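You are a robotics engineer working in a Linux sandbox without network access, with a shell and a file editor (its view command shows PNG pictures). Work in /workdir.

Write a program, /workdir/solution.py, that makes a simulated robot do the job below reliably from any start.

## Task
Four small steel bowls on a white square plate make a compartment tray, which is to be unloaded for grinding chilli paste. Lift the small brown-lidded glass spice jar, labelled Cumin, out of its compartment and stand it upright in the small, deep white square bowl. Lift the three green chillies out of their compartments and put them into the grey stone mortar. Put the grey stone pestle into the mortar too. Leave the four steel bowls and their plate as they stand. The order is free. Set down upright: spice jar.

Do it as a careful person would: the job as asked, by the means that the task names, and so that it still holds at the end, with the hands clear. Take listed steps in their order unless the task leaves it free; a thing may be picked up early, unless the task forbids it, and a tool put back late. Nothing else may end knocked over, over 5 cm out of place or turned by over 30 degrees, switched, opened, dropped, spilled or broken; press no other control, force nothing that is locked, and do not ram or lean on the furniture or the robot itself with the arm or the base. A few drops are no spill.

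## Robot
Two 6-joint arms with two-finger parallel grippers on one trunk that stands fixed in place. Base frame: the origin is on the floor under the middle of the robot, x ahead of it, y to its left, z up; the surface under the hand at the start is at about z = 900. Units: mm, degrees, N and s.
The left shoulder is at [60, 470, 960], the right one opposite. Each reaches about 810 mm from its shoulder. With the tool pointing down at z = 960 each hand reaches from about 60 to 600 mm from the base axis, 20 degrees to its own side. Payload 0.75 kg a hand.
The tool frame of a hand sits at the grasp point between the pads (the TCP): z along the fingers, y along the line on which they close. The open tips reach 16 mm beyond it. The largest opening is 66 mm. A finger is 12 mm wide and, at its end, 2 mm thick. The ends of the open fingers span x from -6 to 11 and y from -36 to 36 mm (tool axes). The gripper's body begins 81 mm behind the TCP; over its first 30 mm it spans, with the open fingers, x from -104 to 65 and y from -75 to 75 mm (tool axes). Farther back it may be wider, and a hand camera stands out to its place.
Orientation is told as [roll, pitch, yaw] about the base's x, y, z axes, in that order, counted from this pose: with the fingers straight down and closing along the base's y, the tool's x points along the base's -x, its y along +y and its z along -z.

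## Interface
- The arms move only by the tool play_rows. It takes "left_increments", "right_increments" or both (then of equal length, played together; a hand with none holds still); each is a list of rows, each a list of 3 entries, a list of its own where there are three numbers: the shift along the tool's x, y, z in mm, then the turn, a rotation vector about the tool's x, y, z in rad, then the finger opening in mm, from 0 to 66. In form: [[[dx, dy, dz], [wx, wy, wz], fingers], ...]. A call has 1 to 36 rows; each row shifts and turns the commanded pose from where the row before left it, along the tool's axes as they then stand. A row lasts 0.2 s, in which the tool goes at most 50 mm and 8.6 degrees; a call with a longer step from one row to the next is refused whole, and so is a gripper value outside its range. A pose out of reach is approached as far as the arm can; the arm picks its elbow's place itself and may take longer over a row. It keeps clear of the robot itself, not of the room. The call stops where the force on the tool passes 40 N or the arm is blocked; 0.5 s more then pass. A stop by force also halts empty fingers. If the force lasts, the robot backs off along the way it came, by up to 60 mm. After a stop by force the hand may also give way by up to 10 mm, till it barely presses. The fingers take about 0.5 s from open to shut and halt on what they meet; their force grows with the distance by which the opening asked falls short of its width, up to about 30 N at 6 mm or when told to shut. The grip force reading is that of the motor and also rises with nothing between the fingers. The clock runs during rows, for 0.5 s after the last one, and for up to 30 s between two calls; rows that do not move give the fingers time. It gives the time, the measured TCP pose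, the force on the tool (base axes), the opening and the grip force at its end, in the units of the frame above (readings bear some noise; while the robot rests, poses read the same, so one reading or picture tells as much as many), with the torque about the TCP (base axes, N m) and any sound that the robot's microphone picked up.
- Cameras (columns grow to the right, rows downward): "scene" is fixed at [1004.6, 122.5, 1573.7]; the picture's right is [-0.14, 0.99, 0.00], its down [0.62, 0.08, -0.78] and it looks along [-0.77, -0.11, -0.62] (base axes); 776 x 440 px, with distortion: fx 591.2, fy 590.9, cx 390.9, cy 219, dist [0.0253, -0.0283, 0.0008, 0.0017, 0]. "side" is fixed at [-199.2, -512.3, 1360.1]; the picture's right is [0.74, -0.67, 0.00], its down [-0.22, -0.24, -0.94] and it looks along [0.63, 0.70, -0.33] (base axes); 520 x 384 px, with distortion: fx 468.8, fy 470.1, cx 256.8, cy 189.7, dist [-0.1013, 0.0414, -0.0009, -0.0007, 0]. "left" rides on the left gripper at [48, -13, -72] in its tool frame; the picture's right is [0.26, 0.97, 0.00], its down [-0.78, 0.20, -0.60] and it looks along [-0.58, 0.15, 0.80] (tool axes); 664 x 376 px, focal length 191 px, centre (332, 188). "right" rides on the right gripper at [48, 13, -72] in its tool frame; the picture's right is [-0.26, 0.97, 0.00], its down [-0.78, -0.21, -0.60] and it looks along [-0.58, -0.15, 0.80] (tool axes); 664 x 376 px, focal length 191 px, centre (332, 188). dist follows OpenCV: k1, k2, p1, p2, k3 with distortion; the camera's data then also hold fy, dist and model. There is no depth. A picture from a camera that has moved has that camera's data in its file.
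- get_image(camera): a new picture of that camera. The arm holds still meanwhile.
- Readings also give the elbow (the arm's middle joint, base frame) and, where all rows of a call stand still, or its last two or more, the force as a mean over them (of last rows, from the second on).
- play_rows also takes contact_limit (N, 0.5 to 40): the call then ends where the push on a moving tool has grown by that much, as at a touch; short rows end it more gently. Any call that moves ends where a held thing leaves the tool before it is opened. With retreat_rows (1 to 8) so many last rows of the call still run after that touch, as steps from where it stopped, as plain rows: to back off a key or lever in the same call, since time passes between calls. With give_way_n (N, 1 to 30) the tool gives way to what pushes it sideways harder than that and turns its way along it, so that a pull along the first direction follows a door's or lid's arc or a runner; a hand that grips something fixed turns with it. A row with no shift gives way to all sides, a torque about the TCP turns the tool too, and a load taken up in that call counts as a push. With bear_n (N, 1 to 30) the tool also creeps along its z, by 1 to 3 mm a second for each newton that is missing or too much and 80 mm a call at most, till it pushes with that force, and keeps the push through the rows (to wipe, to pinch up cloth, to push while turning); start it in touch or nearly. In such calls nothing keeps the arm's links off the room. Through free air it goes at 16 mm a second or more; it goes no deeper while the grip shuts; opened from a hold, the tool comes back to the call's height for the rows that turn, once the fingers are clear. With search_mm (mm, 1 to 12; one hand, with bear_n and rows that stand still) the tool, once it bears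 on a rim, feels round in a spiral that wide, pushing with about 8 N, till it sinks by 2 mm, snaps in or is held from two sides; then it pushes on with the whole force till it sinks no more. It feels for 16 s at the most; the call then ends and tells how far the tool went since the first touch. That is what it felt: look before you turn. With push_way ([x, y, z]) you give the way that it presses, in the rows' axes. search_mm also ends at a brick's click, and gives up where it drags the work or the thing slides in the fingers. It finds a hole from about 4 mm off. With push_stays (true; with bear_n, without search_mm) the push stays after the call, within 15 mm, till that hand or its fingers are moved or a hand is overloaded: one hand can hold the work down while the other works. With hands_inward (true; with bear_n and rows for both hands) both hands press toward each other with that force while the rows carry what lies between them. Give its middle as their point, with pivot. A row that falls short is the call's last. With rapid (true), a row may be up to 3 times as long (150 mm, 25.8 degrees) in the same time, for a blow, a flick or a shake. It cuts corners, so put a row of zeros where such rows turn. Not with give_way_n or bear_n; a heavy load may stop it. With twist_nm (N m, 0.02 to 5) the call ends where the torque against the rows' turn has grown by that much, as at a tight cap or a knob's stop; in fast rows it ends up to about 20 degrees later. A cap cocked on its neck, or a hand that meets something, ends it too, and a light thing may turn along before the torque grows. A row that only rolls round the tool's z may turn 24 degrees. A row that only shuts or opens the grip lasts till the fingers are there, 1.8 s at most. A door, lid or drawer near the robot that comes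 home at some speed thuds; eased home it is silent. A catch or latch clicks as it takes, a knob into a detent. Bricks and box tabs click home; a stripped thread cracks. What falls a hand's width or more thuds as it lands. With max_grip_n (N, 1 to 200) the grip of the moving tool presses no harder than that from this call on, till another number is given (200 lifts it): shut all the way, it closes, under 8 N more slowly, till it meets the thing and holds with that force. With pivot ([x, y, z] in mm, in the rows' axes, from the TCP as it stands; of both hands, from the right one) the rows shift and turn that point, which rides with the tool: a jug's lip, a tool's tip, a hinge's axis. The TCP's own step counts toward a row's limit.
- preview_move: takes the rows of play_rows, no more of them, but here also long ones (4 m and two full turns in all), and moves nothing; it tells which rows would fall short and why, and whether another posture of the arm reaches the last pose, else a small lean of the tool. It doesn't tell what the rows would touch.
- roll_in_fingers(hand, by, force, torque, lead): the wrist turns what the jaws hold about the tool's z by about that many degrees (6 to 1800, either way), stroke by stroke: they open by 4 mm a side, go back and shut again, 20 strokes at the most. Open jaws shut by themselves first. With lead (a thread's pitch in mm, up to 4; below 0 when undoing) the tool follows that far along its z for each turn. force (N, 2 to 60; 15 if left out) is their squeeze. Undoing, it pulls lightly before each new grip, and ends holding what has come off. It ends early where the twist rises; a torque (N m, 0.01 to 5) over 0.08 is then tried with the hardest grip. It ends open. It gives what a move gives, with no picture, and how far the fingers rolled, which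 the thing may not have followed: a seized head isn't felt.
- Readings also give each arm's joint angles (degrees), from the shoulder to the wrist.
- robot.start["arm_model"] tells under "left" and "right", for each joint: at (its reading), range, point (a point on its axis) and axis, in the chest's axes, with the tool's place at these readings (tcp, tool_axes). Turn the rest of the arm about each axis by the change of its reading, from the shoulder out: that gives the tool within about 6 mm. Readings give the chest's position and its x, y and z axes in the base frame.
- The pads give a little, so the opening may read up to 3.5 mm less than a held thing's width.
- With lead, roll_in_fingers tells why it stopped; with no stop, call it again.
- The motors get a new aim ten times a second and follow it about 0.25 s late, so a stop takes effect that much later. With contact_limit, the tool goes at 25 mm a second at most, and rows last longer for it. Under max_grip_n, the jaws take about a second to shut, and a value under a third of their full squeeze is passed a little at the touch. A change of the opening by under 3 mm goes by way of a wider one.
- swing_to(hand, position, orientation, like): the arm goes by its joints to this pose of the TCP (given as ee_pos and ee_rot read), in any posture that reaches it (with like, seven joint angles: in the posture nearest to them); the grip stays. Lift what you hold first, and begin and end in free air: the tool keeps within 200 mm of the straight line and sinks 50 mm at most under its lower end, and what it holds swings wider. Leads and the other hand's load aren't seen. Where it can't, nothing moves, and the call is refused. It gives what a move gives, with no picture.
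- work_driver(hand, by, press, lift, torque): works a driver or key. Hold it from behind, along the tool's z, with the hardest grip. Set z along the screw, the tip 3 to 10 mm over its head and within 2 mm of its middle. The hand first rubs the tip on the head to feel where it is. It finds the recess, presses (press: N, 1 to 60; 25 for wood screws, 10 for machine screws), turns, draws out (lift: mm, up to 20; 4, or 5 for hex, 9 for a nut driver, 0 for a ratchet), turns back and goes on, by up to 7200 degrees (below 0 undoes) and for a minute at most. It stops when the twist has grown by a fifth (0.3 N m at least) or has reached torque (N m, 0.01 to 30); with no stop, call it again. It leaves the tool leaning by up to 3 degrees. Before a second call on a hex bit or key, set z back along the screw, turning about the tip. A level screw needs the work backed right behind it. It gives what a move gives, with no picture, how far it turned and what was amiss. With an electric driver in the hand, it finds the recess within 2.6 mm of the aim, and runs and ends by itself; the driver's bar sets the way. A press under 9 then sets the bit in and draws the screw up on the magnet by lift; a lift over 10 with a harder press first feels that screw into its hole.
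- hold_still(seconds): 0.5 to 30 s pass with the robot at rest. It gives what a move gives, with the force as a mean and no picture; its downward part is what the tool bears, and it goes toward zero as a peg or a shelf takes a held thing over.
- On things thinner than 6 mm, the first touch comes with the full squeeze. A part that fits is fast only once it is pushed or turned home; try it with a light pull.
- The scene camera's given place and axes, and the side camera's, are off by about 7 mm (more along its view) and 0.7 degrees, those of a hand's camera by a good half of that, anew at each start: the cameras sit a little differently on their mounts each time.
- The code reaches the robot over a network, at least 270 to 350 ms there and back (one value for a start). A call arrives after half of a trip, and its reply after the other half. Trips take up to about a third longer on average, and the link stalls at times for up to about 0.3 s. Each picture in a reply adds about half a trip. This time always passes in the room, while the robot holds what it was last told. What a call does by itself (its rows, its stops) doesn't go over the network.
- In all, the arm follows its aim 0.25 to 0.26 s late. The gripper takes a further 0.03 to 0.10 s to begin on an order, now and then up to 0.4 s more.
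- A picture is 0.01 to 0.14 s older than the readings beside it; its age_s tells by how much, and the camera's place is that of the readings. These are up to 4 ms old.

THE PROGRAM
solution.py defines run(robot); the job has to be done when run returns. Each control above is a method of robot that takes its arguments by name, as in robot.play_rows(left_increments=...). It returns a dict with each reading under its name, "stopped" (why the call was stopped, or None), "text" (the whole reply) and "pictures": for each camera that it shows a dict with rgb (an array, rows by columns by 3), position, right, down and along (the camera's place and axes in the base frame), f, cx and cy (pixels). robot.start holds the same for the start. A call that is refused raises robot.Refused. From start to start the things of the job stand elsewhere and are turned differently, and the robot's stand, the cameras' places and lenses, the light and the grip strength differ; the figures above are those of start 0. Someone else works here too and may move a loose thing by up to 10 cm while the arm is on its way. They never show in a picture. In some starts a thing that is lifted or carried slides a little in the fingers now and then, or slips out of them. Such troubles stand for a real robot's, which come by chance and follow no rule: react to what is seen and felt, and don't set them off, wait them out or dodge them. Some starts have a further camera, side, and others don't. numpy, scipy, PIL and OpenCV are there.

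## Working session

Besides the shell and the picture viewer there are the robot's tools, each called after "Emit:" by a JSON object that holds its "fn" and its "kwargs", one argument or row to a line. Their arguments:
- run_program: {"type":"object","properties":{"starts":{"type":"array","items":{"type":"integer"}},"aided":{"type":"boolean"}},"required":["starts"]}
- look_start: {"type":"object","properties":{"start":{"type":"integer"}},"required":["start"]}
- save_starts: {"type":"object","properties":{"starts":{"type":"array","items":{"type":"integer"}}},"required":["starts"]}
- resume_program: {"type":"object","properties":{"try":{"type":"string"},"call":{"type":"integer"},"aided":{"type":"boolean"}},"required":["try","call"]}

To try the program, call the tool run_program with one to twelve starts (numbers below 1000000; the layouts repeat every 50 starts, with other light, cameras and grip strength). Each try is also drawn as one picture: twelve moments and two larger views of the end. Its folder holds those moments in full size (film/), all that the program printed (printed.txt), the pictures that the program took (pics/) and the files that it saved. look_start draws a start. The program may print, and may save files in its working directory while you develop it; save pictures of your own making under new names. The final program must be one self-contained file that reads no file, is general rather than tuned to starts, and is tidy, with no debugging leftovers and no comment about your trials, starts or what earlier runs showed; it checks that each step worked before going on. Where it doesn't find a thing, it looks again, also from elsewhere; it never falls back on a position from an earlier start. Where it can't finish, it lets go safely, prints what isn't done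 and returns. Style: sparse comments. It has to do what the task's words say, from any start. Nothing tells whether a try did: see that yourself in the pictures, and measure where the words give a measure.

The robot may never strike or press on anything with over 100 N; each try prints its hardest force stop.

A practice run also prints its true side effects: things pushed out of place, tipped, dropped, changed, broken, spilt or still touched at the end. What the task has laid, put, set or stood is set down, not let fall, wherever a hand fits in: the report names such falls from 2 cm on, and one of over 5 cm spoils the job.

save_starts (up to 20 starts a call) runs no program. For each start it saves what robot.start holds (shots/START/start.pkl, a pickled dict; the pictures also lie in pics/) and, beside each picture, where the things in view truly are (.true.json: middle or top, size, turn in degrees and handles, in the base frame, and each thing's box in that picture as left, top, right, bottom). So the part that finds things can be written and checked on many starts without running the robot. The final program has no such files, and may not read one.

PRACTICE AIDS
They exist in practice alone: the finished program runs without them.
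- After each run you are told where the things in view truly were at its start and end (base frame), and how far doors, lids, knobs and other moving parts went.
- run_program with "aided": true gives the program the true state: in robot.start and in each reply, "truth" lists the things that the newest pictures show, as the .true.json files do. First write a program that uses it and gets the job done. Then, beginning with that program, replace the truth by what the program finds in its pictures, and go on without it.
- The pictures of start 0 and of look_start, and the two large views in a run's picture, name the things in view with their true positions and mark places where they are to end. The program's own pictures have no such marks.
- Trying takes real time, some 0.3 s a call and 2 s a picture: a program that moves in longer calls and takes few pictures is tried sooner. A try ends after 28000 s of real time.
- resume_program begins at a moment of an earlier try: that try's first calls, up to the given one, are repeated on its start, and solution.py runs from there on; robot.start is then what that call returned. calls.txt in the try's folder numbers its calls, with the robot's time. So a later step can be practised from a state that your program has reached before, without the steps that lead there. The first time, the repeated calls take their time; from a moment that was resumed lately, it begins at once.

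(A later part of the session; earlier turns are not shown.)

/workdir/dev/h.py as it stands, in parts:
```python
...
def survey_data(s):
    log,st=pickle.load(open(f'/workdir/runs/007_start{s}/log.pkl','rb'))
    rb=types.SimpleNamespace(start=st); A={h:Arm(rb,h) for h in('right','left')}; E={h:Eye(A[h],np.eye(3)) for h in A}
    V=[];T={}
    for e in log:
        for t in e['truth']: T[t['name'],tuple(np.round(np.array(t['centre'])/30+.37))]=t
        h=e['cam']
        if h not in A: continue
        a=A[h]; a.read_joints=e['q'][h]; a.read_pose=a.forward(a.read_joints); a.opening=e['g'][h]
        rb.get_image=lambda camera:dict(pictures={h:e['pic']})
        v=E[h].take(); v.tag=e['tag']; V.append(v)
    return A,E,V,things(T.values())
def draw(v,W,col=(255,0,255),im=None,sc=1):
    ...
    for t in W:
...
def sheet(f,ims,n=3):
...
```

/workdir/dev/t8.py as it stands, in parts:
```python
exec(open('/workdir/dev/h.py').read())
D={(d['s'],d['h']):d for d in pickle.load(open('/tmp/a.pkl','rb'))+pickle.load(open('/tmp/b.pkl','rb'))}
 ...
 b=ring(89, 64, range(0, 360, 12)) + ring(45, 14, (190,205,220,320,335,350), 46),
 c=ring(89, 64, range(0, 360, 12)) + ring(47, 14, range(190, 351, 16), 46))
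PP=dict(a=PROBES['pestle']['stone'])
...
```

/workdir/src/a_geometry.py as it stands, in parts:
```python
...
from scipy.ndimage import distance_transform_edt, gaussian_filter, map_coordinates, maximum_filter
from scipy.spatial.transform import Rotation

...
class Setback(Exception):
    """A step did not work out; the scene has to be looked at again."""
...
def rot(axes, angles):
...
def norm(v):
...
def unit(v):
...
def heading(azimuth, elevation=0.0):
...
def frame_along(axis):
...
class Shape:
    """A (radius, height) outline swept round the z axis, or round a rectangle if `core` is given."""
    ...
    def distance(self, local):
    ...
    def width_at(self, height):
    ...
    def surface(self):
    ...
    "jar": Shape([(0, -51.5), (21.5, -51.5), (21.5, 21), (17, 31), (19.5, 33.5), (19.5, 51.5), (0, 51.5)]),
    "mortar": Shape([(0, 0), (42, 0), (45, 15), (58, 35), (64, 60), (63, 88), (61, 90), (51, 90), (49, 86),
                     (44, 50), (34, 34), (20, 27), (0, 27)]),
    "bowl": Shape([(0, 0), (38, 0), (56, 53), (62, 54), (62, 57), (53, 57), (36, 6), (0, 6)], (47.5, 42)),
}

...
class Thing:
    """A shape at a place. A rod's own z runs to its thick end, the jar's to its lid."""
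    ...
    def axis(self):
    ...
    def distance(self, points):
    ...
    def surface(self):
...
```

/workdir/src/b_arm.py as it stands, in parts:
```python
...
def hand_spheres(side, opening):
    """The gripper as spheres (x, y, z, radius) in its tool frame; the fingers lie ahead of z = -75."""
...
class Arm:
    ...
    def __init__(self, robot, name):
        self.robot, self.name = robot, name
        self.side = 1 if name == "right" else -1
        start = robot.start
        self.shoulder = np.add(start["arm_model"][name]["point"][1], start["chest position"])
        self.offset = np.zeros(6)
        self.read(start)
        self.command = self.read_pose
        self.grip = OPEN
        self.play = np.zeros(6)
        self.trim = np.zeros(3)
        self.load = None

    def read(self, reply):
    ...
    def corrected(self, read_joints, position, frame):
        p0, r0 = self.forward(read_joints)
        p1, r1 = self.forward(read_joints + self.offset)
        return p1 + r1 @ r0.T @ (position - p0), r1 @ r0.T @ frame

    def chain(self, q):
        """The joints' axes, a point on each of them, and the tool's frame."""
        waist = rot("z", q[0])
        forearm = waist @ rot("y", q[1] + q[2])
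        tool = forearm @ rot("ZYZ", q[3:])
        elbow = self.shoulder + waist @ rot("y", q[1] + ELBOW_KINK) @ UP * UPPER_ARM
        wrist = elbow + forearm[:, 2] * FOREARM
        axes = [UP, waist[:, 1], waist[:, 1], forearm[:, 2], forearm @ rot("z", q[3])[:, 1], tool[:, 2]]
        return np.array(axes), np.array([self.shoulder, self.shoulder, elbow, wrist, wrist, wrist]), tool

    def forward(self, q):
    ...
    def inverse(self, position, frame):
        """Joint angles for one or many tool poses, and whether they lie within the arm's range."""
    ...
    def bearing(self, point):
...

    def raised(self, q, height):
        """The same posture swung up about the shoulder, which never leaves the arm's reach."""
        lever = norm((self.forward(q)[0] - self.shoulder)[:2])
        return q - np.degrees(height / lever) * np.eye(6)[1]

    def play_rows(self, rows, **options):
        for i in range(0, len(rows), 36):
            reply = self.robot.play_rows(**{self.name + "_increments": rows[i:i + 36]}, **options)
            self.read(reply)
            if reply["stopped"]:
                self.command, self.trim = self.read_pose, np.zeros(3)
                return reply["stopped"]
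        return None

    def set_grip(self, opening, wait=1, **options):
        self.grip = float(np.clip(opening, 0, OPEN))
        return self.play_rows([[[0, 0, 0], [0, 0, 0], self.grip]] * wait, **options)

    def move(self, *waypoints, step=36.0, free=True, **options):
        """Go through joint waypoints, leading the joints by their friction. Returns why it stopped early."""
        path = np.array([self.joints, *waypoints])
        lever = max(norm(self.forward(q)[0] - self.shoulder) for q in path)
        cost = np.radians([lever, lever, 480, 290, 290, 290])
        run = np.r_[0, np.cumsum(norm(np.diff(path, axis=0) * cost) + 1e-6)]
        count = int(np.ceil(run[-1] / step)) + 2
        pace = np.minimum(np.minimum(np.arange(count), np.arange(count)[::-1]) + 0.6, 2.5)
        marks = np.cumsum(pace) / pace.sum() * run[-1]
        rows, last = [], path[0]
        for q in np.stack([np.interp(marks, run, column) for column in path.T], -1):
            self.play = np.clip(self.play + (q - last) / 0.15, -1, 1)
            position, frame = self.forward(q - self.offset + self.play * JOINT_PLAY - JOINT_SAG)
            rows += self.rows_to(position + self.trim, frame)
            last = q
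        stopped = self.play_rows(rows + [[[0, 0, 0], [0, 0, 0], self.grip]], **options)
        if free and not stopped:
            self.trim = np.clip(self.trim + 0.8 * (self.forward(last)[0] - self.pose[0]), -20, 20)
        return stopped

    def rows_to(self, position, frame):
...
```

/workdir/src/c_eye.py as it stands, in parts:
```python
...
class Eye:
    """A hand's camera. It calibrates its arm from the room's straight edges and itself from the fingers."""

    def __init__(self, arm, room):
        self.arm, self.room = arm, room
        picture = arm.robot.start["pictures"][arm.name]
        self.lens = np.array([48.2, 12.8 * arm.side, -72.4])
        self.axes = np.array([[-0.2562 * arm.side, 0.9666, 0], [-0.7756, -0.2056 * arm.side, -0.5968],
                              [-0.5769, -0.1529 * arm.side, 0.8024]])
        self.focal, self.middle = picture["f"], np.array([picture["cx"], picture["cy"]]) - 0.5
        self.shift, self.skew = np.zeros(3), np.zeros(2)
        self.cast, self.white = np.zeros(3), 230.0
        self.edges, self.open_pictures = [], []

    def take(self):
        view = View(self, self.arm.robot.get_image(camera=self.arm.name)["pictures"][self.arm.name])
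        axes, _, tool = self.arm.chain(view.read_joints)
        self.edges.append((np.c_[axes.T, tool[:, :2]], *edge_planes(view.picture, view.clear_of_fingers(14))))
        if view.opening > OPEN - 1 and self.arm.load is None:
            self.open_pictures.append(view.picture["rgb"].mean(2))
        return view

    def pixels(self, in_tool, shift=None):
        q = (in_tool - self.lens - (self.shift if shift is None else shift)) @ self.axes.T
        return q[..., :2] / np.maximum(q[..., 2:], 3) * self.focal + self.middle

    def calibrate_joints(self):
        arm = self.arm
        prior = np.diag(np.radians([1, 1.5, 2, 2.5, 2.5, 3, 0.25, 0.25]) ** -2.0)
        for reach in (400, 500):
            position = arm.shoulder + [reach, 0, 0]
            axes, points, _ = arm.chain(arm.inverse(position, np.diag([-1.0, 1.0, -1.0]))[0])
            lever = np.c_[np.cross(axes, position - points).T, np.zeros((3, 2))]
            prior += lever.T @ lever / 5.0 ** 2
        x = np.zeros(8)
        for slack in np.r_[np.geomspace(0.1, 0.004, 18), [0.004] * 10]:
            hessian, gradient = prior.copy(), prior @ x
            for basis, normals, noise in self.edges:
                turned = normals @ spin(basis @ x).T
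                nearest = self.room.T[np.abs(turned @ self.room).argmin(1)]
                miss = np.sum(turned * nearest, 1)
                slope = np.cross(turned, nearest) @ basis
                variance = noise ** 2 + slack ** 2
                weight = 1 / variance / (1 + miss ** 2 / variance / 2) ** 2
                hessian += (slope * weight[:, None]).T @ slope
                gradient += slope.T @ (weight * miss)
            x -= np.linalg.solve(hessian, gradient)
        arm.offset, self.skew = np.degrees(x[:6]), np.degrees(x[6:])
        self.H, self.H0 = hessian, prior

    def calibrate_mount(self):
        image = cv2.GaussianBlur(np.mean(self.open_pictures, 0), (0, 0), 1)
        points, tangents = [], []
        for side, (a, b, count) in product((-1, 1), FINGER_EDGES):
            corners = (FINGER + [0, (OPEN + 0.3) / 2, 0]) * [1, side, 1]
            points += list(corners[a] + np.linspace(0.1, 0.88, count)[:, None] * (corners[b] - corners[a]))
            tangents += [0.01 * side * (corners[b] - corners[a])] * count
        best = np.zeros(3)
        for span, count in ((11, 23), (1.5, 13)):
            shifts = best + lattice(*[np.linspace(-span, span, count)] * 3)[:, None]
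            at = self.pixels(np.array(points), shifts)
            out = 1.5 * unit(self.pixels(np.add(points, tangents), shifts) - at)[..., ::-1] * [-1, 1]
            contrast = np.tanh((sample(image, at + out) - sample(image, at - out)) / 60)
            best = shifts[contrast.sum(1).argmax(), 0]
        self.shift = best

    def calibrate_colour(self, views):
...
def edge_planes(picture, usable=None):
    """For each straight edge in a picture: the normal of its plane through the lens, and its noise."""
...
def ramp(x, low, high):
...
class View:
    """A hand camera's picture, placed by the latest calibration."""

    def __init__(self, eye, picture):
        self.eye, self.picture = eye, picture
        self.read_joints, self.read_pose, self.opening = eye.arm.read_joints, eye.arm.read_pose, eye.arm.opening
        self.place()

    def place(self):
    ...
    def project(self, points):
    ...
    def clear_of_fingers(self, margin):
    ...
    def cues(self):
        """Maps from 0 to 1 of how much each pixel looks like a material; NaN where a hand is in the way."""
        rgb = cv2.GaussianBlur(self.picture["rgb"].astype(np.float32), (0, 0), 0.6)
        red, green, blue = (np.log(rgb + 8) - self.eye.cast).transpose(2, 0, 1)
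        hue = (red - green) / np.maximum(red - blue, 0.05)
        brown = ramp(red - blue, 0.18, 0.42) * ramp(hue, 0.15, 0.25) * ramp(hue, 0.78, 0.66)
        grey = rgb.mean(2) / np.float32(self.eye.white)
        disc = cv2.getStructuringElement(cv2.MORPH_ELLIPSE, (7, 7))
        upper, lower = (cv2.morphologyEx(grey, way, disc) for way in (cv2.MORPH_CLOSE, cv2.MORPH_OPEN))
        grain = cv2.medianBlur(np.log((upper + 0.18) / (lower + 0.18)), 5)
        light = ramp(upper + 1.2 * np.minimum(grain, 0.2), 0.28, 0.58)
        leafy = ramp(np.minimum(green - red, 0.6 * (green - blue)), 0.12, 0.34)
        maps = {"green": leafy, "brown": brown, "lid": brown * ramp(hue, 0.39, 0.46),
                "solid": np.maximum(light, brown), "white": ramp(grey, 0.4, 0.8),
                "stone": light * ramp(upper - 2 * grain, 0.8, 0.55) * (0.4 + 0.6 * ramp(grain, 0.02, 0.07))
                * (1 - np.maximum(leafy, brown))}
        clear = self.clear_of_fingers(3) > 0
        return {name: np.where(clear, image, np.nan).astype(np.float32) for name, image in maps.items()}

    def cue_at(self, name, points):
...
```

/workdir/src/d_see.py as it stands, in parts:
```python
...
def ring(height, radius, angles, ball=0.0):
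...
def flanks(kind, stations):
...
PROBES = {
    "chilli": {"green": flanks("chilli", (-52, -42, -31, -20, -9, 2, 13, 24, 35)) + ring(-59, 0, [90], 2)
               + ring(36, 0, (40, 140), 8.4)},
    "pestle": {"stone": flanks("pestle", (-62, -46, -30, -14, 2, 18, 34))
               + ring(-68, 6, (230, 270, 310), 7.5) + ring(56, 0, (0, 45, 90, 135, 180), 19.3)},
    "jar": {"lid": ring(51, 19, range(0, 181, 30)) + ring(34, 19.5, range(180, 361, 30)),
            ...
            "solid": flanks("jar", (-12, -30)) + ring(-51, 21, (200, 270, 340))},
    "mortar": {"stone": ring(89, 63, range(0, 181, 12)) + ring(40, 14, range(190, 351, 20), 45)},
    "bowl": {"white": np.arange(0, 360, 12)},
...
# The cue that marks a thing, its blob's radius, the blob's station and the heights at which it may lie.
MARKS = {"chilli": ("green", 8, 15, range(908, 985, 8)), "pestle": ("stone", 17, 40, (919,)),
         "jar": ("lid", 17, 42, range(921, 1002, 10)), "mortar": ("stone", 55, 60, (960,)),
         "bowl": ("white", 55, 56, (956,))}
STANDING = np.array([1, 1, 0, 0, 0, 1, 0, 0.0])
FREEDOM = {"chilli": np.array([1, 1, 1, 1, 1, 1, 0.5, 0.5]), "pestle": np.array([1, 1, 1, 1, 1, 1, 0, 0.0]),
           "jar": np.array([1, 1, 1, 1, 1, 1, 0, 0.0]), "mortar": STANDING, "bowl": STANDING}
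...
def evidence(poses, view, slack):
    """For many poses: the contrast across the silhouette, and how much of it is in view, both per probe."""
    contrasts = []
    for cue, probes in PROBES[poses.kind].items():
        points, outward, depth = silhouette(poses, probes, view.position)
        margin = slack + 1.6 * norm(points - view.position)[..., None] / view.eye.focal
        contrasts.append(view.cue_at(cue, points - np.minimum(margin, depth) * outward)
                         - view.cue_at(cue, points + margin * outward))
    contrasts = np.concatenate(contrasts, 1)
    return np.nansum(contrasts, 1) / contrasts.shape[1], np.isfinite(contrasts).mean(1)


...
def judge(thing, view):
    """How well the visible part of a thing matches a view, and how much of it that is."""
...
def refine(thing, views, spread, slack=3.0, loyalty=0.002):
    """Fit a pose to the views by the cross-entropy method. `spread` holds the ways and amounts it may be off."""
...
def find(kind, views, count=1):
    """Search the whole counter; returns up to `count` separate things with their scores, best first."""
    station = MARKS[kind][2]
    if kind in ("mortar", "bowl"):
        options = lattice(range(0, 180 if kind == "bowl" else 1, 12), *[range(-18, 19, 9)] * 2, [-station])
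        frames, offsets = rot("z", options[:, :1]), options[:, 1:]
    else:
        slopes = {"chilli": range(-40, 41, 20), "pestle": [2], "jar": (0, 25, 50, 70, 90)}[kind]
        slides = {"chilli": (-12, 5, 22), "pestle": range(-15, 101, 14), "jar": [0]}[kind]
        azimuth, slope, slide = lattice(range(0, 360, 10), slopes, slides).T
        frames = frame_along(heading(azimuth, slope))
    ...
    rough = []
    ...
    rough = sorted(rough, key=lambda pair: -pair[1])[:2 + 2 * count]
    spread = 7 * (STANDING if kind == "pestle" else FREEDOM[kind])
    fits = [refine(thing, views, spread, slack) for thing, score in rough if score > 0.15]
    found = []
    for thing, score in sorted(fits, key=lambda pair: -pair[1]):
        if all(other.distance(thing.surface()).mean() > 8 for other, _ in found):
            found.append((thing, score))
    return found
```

```bash
cd /workdir && python3 - <<'EOF'
import re
s=open('src/a_geometry.py').read()
s=s.replace('''    "mortar": Shape([(0, 0), (42, 0), (45, 15), (58, 35), (64, 60), (63, 88), (61, 90), (51, 90), (49, 86),
                     (44, 50), (34, 34), (20, 27), (0, 27)]),
    "bowl": Shape([(0, 0), (38, 0), (56, 53), (62, 54), (62, 57), (53, 57), (36, 6), (0, 6)], (47.5, 42)),
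''','''    "mortar": Shape([(0, 0), (42, 0), (45, 15), (58, 35), (64, 60), (63, 88), (61, 90), (52, 90), (50, 86),
                     (46, 50), (36, 31), (22, 22), (0, 21)]),
    "bowl": Shape([(0, 0), (38, 0), (56, 53), (62, 54), (62, 57), (53, 57), (36, 3), (0, 3)], (47.5, 42)),
    "compartment": Shape([(0, 0), (29, 0), (37, 37), (40, 37), (40, 40), (35, 40), (27, 7), (0, 7)]),
''')
open('src/a_geometry.py','w').write(s)

s=open('src/b_arm.py').read()
s=s.replace('''        self.offset = np.zeros(6)
''','''        self.offset, self.drift = np.zeros(6), np.zeros(3)
''')
s=s.replace("(position - p0), r1","(position + self.drift - p0), r1")
s=s.replace('''    def chain(self, q):''','''    def displace(self, shift):
        self.shoulder, self.drift = self.shoulder + shift, self.drift + shift

    def chain(self, q):''')
i=s.index('    def raised'); j=s.index('    def set_grip')
s=s[:i]+'''    def raised(self, q, height):
        """The same posture swung up about the shoulder, which never leaves the arm's reach."""
        lever = norm((self.forward(q)[0] - self.shoulder)[:2])
        return q - np.degrees(height / lever) * np.eye(6)[1]

    def shifted(self, q, shift):
        position, frame = self.forward(q)
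        moved, reached = self.inverse(position + shift, frame)
        smooth = reached and moved[2] > min(q[2], 42) and np.abs(moved - q)[3] < 20
        return moved if smooth else self.raised(q, norm(shift))

    def body(self, q):
        """Spheres (x, y, z, radius) that fill the hand and the forearm."""
        position, frame = self.forward(q)
        hand = hand_spheres(self.side, self.opening)
        forearm = np.linspace(*self.chain(q)[1][2:4], 8)
        return np.r_[np.c_[position + hand[:, :3] @ frame.T, hand[:, 3]], np.c_[forearm, [40] * 8]]

    def play_rows(self, rows, **options):
        for i in range(0, len(rows), 36):
            reply = self.robot.play_rows(**{self.name + "_increments": rows[i:i + 36]}, **options)
            self.read(reply)
            if reply["stopped"]:
                self.command, self.trim = self.read_pose, np.zeros(3)
                raise Setback(f"the {self.name} arm stopped: {reply['stopped']}")

'''+s[j:]
s=s.replace("        return self.play_rows([[[0, 0, 0]","        self.play_rows([[[0, 0, 0]")
s=s.replace(" Returns why it stopped early.","")
s=s.replace("position + self.trim, frame","position - self.drift + self.trim, frame")
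s=s.replace('''        stopped = self.play_rows(rows''','''        self.play_rows(rows''').replace("if free and not stopped:","if free:").replace("        return stopped\n","")
open('src/b_arm.py','w').write(s)

s=open('src/c_eye.py').read()
s=s.replace("\n        self.H, self.H0 = hessian, prior","")
s=s.replace('''        self.edges, self.open_pictures = [], []
''','')
i=s.index('    def take('); j=s.index('    def pixels')
s=s[:i]+'''    def aimed_at(self, point, distance, tilt, roll=0):
        """Joint angles that show a point clear of the fingers, with the hand tilted more if it has to be."""
        sight = distance * unit(self.axes[2] - 0.52 * self.axes[1]) + self.lens
        position = np.array(point, float)
        for angle in range(tilt, 90, 4):
            for _ in range(3):
                frame = rot("ZYZ", [self.arm.bearing(position), 180 - angle, roll])
                position = point - frame @ sight
            q, reached = self.arm.inverse(position, frame)
            if reached and q[2] > 40:
                return q
        raise Setback(f"the {self.arm.name} hand cannot look that far")

'''+s[j:]
s=s.replace('''    def __init__(self, arm, room):
        self.arm, self.room = arm, room''','''    def __init__(self, arm):
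        self.arm = arm''')
s=s.replace('''    def calibrate_joints(self):
        arm = self.arm
''','''    def calibrate_joints(self, views, room):
        arm, edges = self.arm, []
        for view in views:
            axes, _, tool = arm.chain(view.read_joints)
            edges.append((np.c_[axes.T, tool[:, :2]], *edge_planes(view.picture, view.clear_of_fingers(14))))
''').replace("self.edges","edges").replace("self.room","room")
s=s.replace('''    def calibrate_mount(self):
        image = cv2.GaussianBlur(np.mean(self.open_pictures, 0), (0, 0), 1)''','''    def calibrate_mount(self, views):
        image = cv2.GaussianBlur(np.mean([view.picture["rgb"] for view in views], (0, 3)), (0, 0), 1)''')
s=s.replace('''    def __init__(self, eye, picture):
        self.eye, self.picture = eye, picture
''','''    def __init__(self, eye, other_arm):
        self.eye, self.other_arm = eye, other_arm.body(other_arm.joints)
        self.picture = eye.arm.robot.get_image(camera=eye.arm.name)["pictures"][eye.arm.name]
''')
i=s.index('        light = ramp('); j=s.index('        return {name:')
s=s[:i]+'''        light = ramp(upper + 0.8 * np.minimum(grain, 0.2), 0.22, 0.75)
        glazed = cv2.dilate(ramp(lower, 0.6, 0.8), np.ones((5, 5), np.uint8))
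        leafy = ramp(np.minimum(green - red, 0.6 * (green - blue)), 0.12, 0.32)
        maps = {"green": leafy, "brown": brown, "lid": brown * ramp(hue, 0.39, 0.46),
                "solid": np.maximum(light, brown), "white": ramp(grey, 0.4, 0.8),
                "stone": light * ramp(grain, -0.055, 0.07) * (1 - np.max([glazed, leafy, brown], 0))}
        clear = self.clear_of_fingers(3)
        for sphere in self.other_arm:
            sight = sphere[:3] - self.position
            outline = sphere[:3] + (sphere[3] + 14) * heading(np.arange(0, 360, 30)) @ frame_along(unit(sight)).T
            if sight @ self.axes[2] > sphere[3] + 30:
                cv2.fillConvexPoly(clear, self.project(outline).astype(np.int32), 0)
'''+s[j:]
open('src/c_eye.py','w').write(s)

s=open('src/d_see.py').read()
s=s.replace('''ring(89, 63, range(0, 181, 12)) + ring(40, 14, range(190, 351, 20), 45)''','''ring(89, 64, range(0, 360, 12)) + ring(47, 14, range(190, 351, 16), 46)''')
s=s.replace('''flanks("chilli", (-52, -42, -31, -20, -9, 2, 13, 24, 35)) + ring(-59, 0, [90], 2)
               + ring(36, 0, (40, 140), 8.4)''','''flanks("chilli", (-52, -42, -31, -20, -9, 2, 13, 24, 35, 49))
               + ring(-56, 0, (250, 290), 4) + ring(36, 0, (35, 145), 8.4)''')
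s=s.replace('''    """For many poses: the contrast across the silhouette, and how much of it is in view, both per probe."""''','''    """For many poses: how well the silhouette is borne out, and how much of it is in view, both per probe."""''')
s=s.replace('''slack + 1.6 * norm''','''slack + 1.2 * norm''')
s=s.replace('''        contrasts.append(view.cue_at(cue, points - np.minimum(margin, depth) * outward)
                         - view.cue_at(cue, points + margin * outward))
''','''        inside = view.cue_at(cue, points - np.minimum(margin, depth) * outward)
        lacking = 0 if cue == "stone" else 0.5 * (1 - inside)
        contrasts.append(inside - view.cue_at(cue, points + margin * outward) - lacking)
''')
s=s.replace("range(908, 985, 8)","range(908, 1005, 8)")
i=s.index('    spread = 7 *')
s=s[:i]+'''    spread = 7 * (STANDING if kind == "pestle" else FREEDOM[kind])
    fits = [refine(thing, views, spread, slack) for thing, score in rough if score > 0.1]
    if kind in ("chilli", "pestle"):
        fits += [refine(Thing(kind, thing.centre, frame_along(-thing.axis)), views, spread, slack)
                 for thing, score in fits if score > 0.25]
    return separate(fits)


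def separate(fits):
    kept = []
    for thing, score in sorted(fits, key=lambda pair: -pair[1]):
        if all(np.percentile(other.distance(thing.surface()), 35) > 6 for other, _ in kept):
            kept.append((thing, score))
    return kept


def align(arms, landmarks, views):
    """Shift the arms' models so that both hands see the landmarks at the same places."""
    slopes, misses = [], []
    for (index, thing), view in product(enumerate(landmarks, len(arms)), views):
        if judge(thing, view)[1] < 0.7:
            continue
        seen = refine(thing, [view], np.array([9, 9, 0, 0, 0, 0, 0, 0.0]), 7)[0]
        if judge(seen, view)[0] > 0.35:
            across = frame_along(unit(seen.centre + MARKS[thing.kind][2] * seen.axis - view.position))[:, :2].T
            signs = np.zeros(len(arms) + len(landmarks))
            signs[[arms.index(view.eye.arm), index]] = 1, -1
            slopes.append(np.kron(signs, across))
            misses.append(across @ (thing.centre - seen.centre))
    if not slopes:
        return
    doubt = np.ravel([(5, 5, 1.5)] * len(arms) + [(50, 50, 10 if t.kind == "jar" else 1.5) for t in landmarks])
    fit = least_squares(lambda x: np.r_[(np.array(slopes) @ x - misses).ravel() / 2, x / doubt], 0 * doubt,
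                        loss="soft_l1", f_scale=1.5)
    for arm, shift in zip(arms, fit.x.reshape(-1, 3)):
        arm.displace(shift)
'''
open('src/d_see.py','w').write(s)
s=open('src/a_geometry.py').read()
s=s.replace("from scipy.spatial.t","from scipy.optimize import least_squares\nfrom scipy.spatial.t")
open('src/a_geometry.py','w').write(s)

s=open('dev/h.py').read()
s=s.replace("Eye(A[h],np.eye(3))","Eye(A[h])").replace("v=E[h].take()","o=A['left' if h=='right' else 'right']; o.read_joints=e['q'][o.name]; v=View(E[h],o)")
s+='''
def err(t,W):
    u=min((w for w in W if w.kind==t.kind),key=lambda w:norm(w.centre-t.centre))
    a=np.degrees(np.arccos(np.clip(abs(t.frame[:,0]@u.frame[:,0]) if t.kind=='bowl' else t.axis@u.axis,-1,1)))
    return '%d,%d,%d/%d'%(*(t.centre-u.centre).round(),round(a))
'''
open('dev/h.py','w').write(s)
EOF
cat > dev/t3.py <<'EOF'
exec(open('/workdir/dev/h.py').read())
for s in map(int,sys.argv[1:]):
    A,E,V,W=survey_data(s); S=[v for v in V if v.tag=='survey']; t0=time.time()
    for h,e in E.items():
        own=[v for v in V if v.eye is e]; e.calibrate_joints(own,np.eye(3)); e.calibrate_mount(own); e.calibrate_colour(own[3:])
    for v in V: v.place()
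    align(list(A.values()),[find(k,S)[0][0] for k in('bowl','mortar','pestle','jar')],S)
    for v in V: v.place()
    o=[]
    for k in PROBES:
        F=find(k,S,3 if k=='chilli' else 1); n=3 if k=='chilli' else 1
        o.append(k[0]+' '+' '.join('%.2f %s'%(sc,err(t,W) if i<n else '') for i,(t,sc) in enumerate(F[:n+1])))
    print(s,'%.0fs'%(time.time()-t0),*[a.drift.round() for a in A.values()],'| '.join(o),flush=True)
EOF
export OMP_NUM_THREADS=1 OPENBLAS_NUM_THREADS=1; python3 dev/t3.py 0 1 2 3 4 5 > /tmp/a & python3 dev/t3.py 6 7 8 9 10 11 >/tmp/b; wait; cat /tmp/a /tmp/b
```

```text
0 8s [-5. -4. -2.] [5. 4. 0.] c 0.70 -6,-12,-3/5 0.57 -4,-8,0/0 0.38 -6,-19,8/142| p 0.53 -3,-5,-2/2 0.18 | j 0.36 -11,13,5/31| m 0.35 -6,-6,0/0| b 0.66 -5,-7,0/0 0.05 
1 7s [-3.  0. -0.] [ 3. -0. -0.] c 0.61 -2,-6,-1/5 0.44 -3,5,4/2 0.39 -8,-2,22/39 0.30 | p 0.38 0,4,2/2 0.18 | j 0.52 -2,-1,0/1| m 0.40 0,1,0/0| b 0.66 0,0,0/0 0.11 
2 7s [ 1. -2.  0.] [-1.  2. -0.] c 0.63 -3,-22,0/177 0.37 -6,-16,14/44 0.35 -19,-28,53/136| p 0.48 -4,0,2/2 0.15 | j 0.48 -6,3,1/2| m 0.34 -4,1,0/0| b 0.74 -4,0,0/0 0.11 
3 8s [-0. -3. -0.] [ 0.  3. -0.] c 0.71 -1,-3,-4/5 0.55 1,-2,-1/3 0.51 -6,-9,16/34 0.37 | p 0.34 -3,-1,2/176| j 0.39 -6,20,4/29| m 0.39 -1,0,0/0| b 0.77 -2,0,0/1 0.09 
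4 8s [ 3. -0. -1.] [-3.  0. -0.] c 0.61 2,-32,4/174 0.52 -1,1,10/7 0.39 -11,-3,35/43 0.37 | p 0.42 1,2,2/2 0.19 | j 0.51 2,0,0/1| m 0.32 3,2,0/0| b 0.71 3,0,0/0 0.12 
5 8s [1. 2. 0.] [-1. -2. -1.] c 0.71 1,-4,1/6 0.53 1,-2,5/3 0.39 -1,-6,16/38 0.37 | p 0.30 2,-1,2/2 0.21 | j 0.48 1,3,0/3| m 0.34 4,0,0/0| b 0.67 3,1,0/0 0.13 
6 8s [-3. -5. -1.] [3. 5. 0.] c 0.71 -4,-6,-2/5 0.56 -3,-4,1/4 0.42 -11,-29,23/125 0.38 | p 0.47 -2,-3,2/2 0.23 | j 0.55 -4,-2,-2/1| m 0.35 -2,-1,0/0| b 0.71 -4,-1,0/0 0.11 
7 7s [-1. -2. -0.] [1. 2. 0.] c 0.68 -3,-11,0/5 0.52 -7,-12,16/38 0.50 -4,4,5/7 0.22 | p 0.39 -4,-2,2/2 0.16 | j 0.49 -5,2,0/6 0.14 | m 0.32 -2,-1,0/0| b 0.74 -3,-1,0/0 0.10 
8 8s [-0.  1. -1.] [ 0. -1.  0.] c 0.62 0,-7,0/6 0.48 0,-4,4/2 0.40 -4,-7,11/23 0.35 | p 0.21 2,7,2/177 0.19 | j 0.51 -2,0,0/4 0.38 | m 0.25 5,0,0/0| b 0.69 1,0,0/0 0.13 
9 9s [ 2. -3. -0.] [-2.  3. -1.] c 0.62 -1,-8,-4/5 0.52 0,-4,1/6 0.46 3,-16,-1/17 0.39 | p 0.42 -3,3,0/2 0.17 | j 0.48 -4,4,-2/5 0.34 | m 0.36 -2,0,0/0| b 0.76 -3,0,0/1 0.11 
10 9s [ 3.  3. -1.] [-3. -3. -3.] c 0.56 -1,-4,0/6 0.50 1,-2,3/1 0.42 4,-22,-2/33 0.33 | p 0.41 -3,0,2/2 0.23 | j 0.50 -1,1,0/2 0.22 | m 0.30 2,2,0/0| b 0.64 1,1,0/0 0.12 
11 8s [ 2. -2.  0.] [-2.  2. -2.] c 0.68 -1,-3,-2/4 0.55 -8,-4,19/62 0.50 -18,-20,36/126 0.47 | p 0.47 -1,5,2/2 0.18 | j 0.53 -4,4,-1/4 0.42 | m 0.40 0,3,0/0 0.09 | b 0.80 -2,3,0/0 0.11 
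```

```bash
cd /workdir && cat > dev/t4.py <<'EOF'
exec(open('/workdir/dev/t3.py').read())
F=[t for k in PROBES for t,_ in find(k,S,3 if k=='chilli' else 1)[:3 if k=='chilli' else 1]]
for t in F+W: print(t.kind,t.centre,t.bend,' '.join('%d/%d'%tuple(10*np.array(judge(t,v))) for v in S),'%.2f'%refine(t,S,2*FREEDOM[t.kind])[1])
sheet('dev/g1.png',[draw(v,F)[:230] for v in S]+[np.nan_to_num(np.dstack([v.cues['stone'],v.cues['green'],v.cues['lid']]),nan=.3)[:230]*255 for v in S])
EOF
python3 dev/t4.py 3
```

```text
3 7s [-0. -3. -0.] [ 0.  3. -0.] c 0.71 -1,-3,-4/5 0.55 1,-2,-1/3 0.51 -6,-9,16/34 0.37 | p 0.34 -3,-1,2/176| j 0.39 -6,20,4/29| m 0.39 -1,0,0/0| b 0.77 -2,0,0/1 0.09 
chilli [ 496.  -126.4  945.1] [-0.4  2.1] 8/10 0/2 6/10 4/8 8/2 7/8 0/0 9/10 7/10 9/10 0/0 0/0 0.66
chilli [ 498.3 -218.6  948.2] [-3.1 -1.3] 5/2 0/0 7/5 2/10 7/9 7/10 0/0 7/10 7/10 7/6 0/0 0/0 0.55
chilli [ 397.3 -225.9  964.6] [ 2.8 -5.6] 0/0 0/0 -4/0 9/9 0/0 6/6 0/0 3/10 0/0 0/0 0/0 0/0 0.51
pestle [394.4 271.5 921. ] [0. 0.] 0/0 3/10 4/6 6/3 0/0 0/0 0/0 0/0 0/0 4/9 8/1 5/10 0.34
jar [ 396.8 -103.3  962.3] [0. 0.] 5/7 0/0 2/10 4/10 0/0 0/0 0/2 6/8 4/10 5/6 0/0 0/0 0.40
mortar [517.9  38.3 900. ] [0. 0.] 5/6 4/10 4/6 3/3 5/3 6/3 5/8 3/9 5/5 5/3 4/2 6/4 0.39
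bowl [334.4  56.9 900. ] [0. 0.] 9/7 10/3 9/10 10/5 0/0 5/3 10/5 0/0 4/6 9/6 0/0 9/5 0.77
jar [ 403.  -123.   958.5] [0. 0.] 1/5 0/0 3/10 6/10 0/0 0/0 1/1 5/9 6/10 5/5 0/0 0/0 0.46
bowl [336.  57. 900.] [0. 0.] 8/7 9/3 9/10 9/5 0/0 5/3 9/5 0/0 4/6 9/6 0/0 9/5 0.77
chilli [ 403. -217.  949.] [0. 0.] 0/0 0/0 0/3 4/8 0/0 6/6 0/0 -2/10 4/4 -4/0 0/0 0/0 0.33
mortar [519.  38. 900.] [0. 0.] 5/6 4/10 4/6 3/3 6/3 6/3 4/8 3/9 5/5 5/3 5/3 6/4 0.39
chilli [ 497. -123.  949.] [0. 0.] 7/10 -3/2 0/10 1/8 9/2 8/8 0/0 4/10 3/10 6/10 0/0 0/0 0.65
chilli [ 497. -217.  949.] [0. 0.] 3/2 0/0 6/5 2/10 6/10 6/10 0/0 6/9 7/10 7/6 0/0 0/0 0.55
pestle [397. 273. 919.] [0. 0.] 0/0 2/10 4/5 4/3 0/0 0/0 0/0 0/0 0/0 3/8 8/1 5/10 0.31[ WARN:0@11.974] global loadsave.cpp:1063 imwrite_ Unsupported depth image for selected encoder is fallbacked to CV_8U.
```

View /workdir/dev/g1.png

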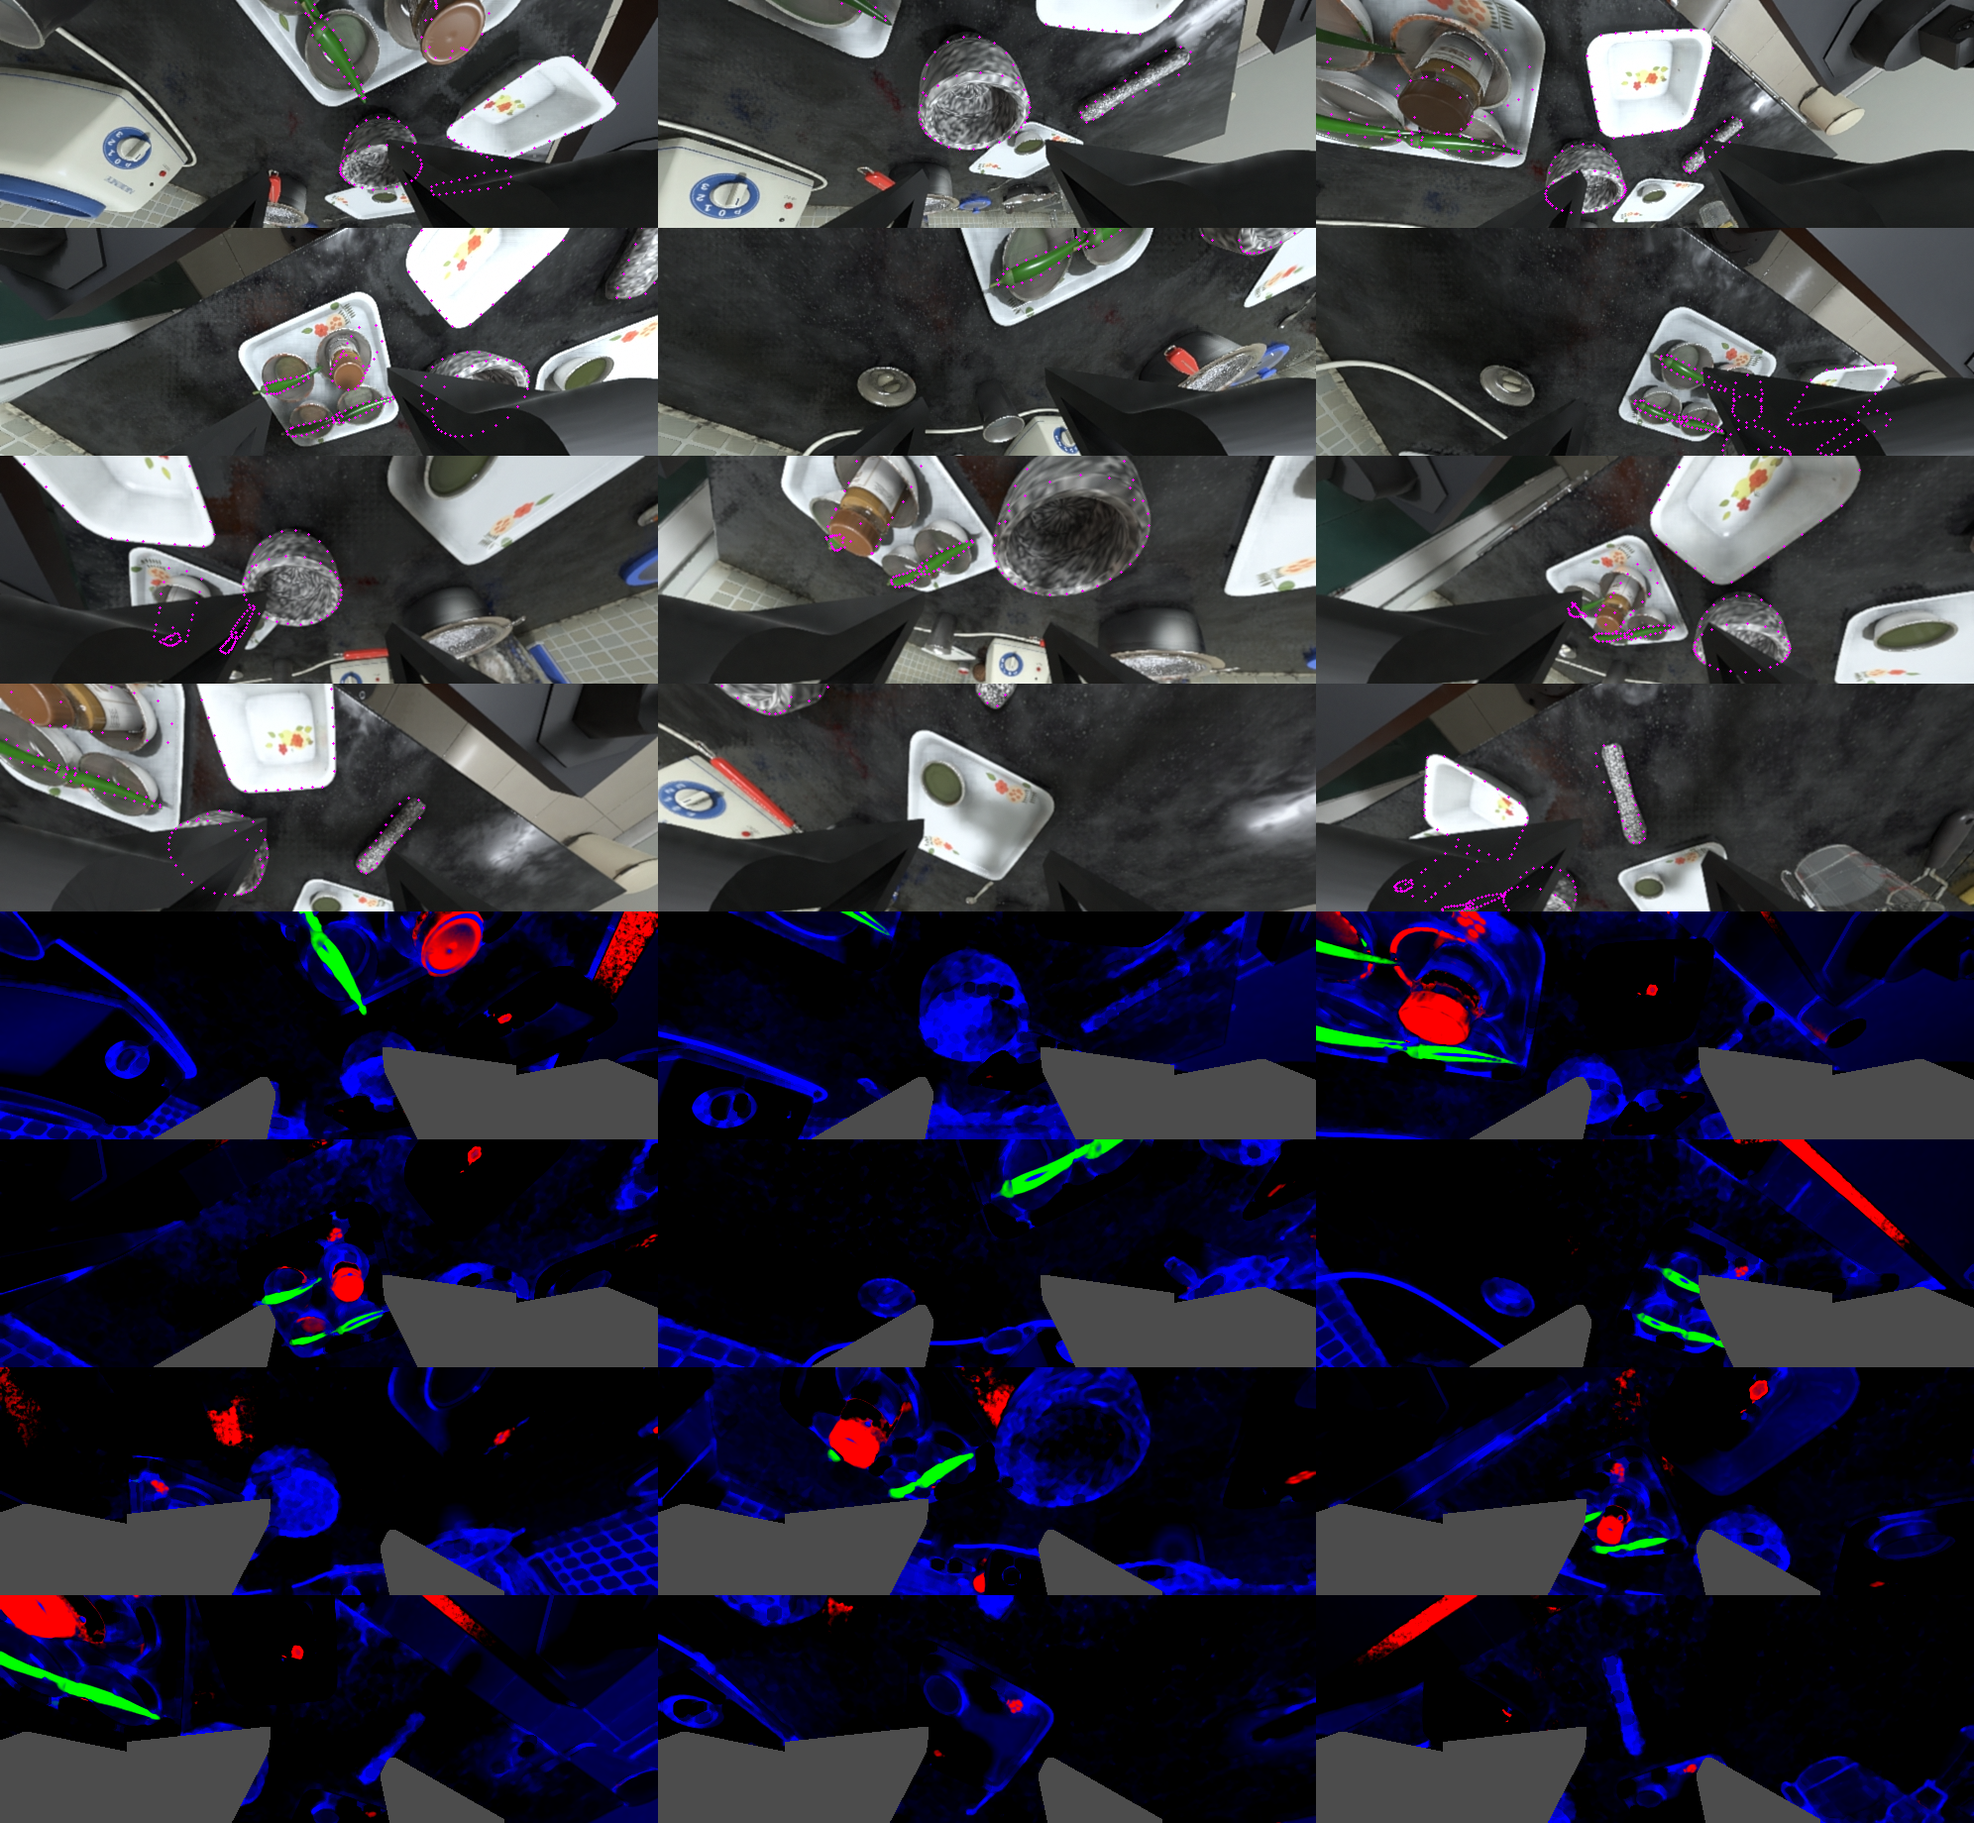

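```bash
cd /workdir && cat > dev/t10.py <<'EOF'
exec(open('/workdir/dev/h.py').read())
ims=[];acc=[];cu=[];ch=[]
for s in range(12):
    A,E,V,W=survey_data(s); S=[v for v in V if v.tag!='wall']
    for h,e in E.items():
        own=[v for v in V if v.eye is e]; e.calibrate_joints(own,np.eye(3)); e.calibrate_mount(own); e.calibrate_colour(own[3:])
    for v in S:
        v.place()
        for t in W:
            if t.kind not in('pestle',) or judge(t,v)[1]<.99 or norm(t.centre-v.position)>330 or abs(unit(t.centre-v.position)@t.axis)>.4: continue
            u=refine(t,[v],np.array([6,6,0,0,0,0,0,0.]),5)[0]; n=unit(np.cross(u.axis,u.centre-v.position))
            P=u.centre+np.arange(-90,90,.5)[None,:,None]*u.axis+np.arange(-30,30,.5)[:,None,None]*n
            im=cv2.remap(v.picture['rgb'][:,:,::-1],v.project(P).astype(np.float32),None,cv2.INTER_CUBIC); acc.append(im.copy()); cu.append(np.nan_to_num(v.cue_at('stone',P)))
            ims.append(im)
ims=ims[:18]+[np.clip(np.mean(acc,0)*1.6,0,255).astype(np.uint8),np.dstack([np.mean(cu,0)*255]*3).astype(np.uint8)]
for im in ims:
    for z in range(-75,76,10):
        for sg in(-1,1): cv2.circle(im,(180+2*z,int(60+sg*SHAPES['pestle'].width_at(z))),1,(255,0,255),-1)
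sheet('dev/g1.png',ims,4)
m=np.mean(cu,0); print([(z,float((m[:,180+2*z]>.35).sum()/2)) for z in range(-80,81,8)])
EOF
python3 dev/t10.py
```

```text
[(-80, 6.0), (-72, 26.0), (-64, 27.5), (-56, 26.0), (-48, 25.5), (-40, 26.5), (-32, 27.0), (-24, 26.0), (-16, 25.5), (-8, 26.0), (0, 26.5), (8, 28.5), (16, 30.5), (24, 33.0), (32, 35.0), (40, 36.5), (48, 39.0), (56, 38.5), (64, 34.5), (72, 29.0), (80, 0.0)]
```

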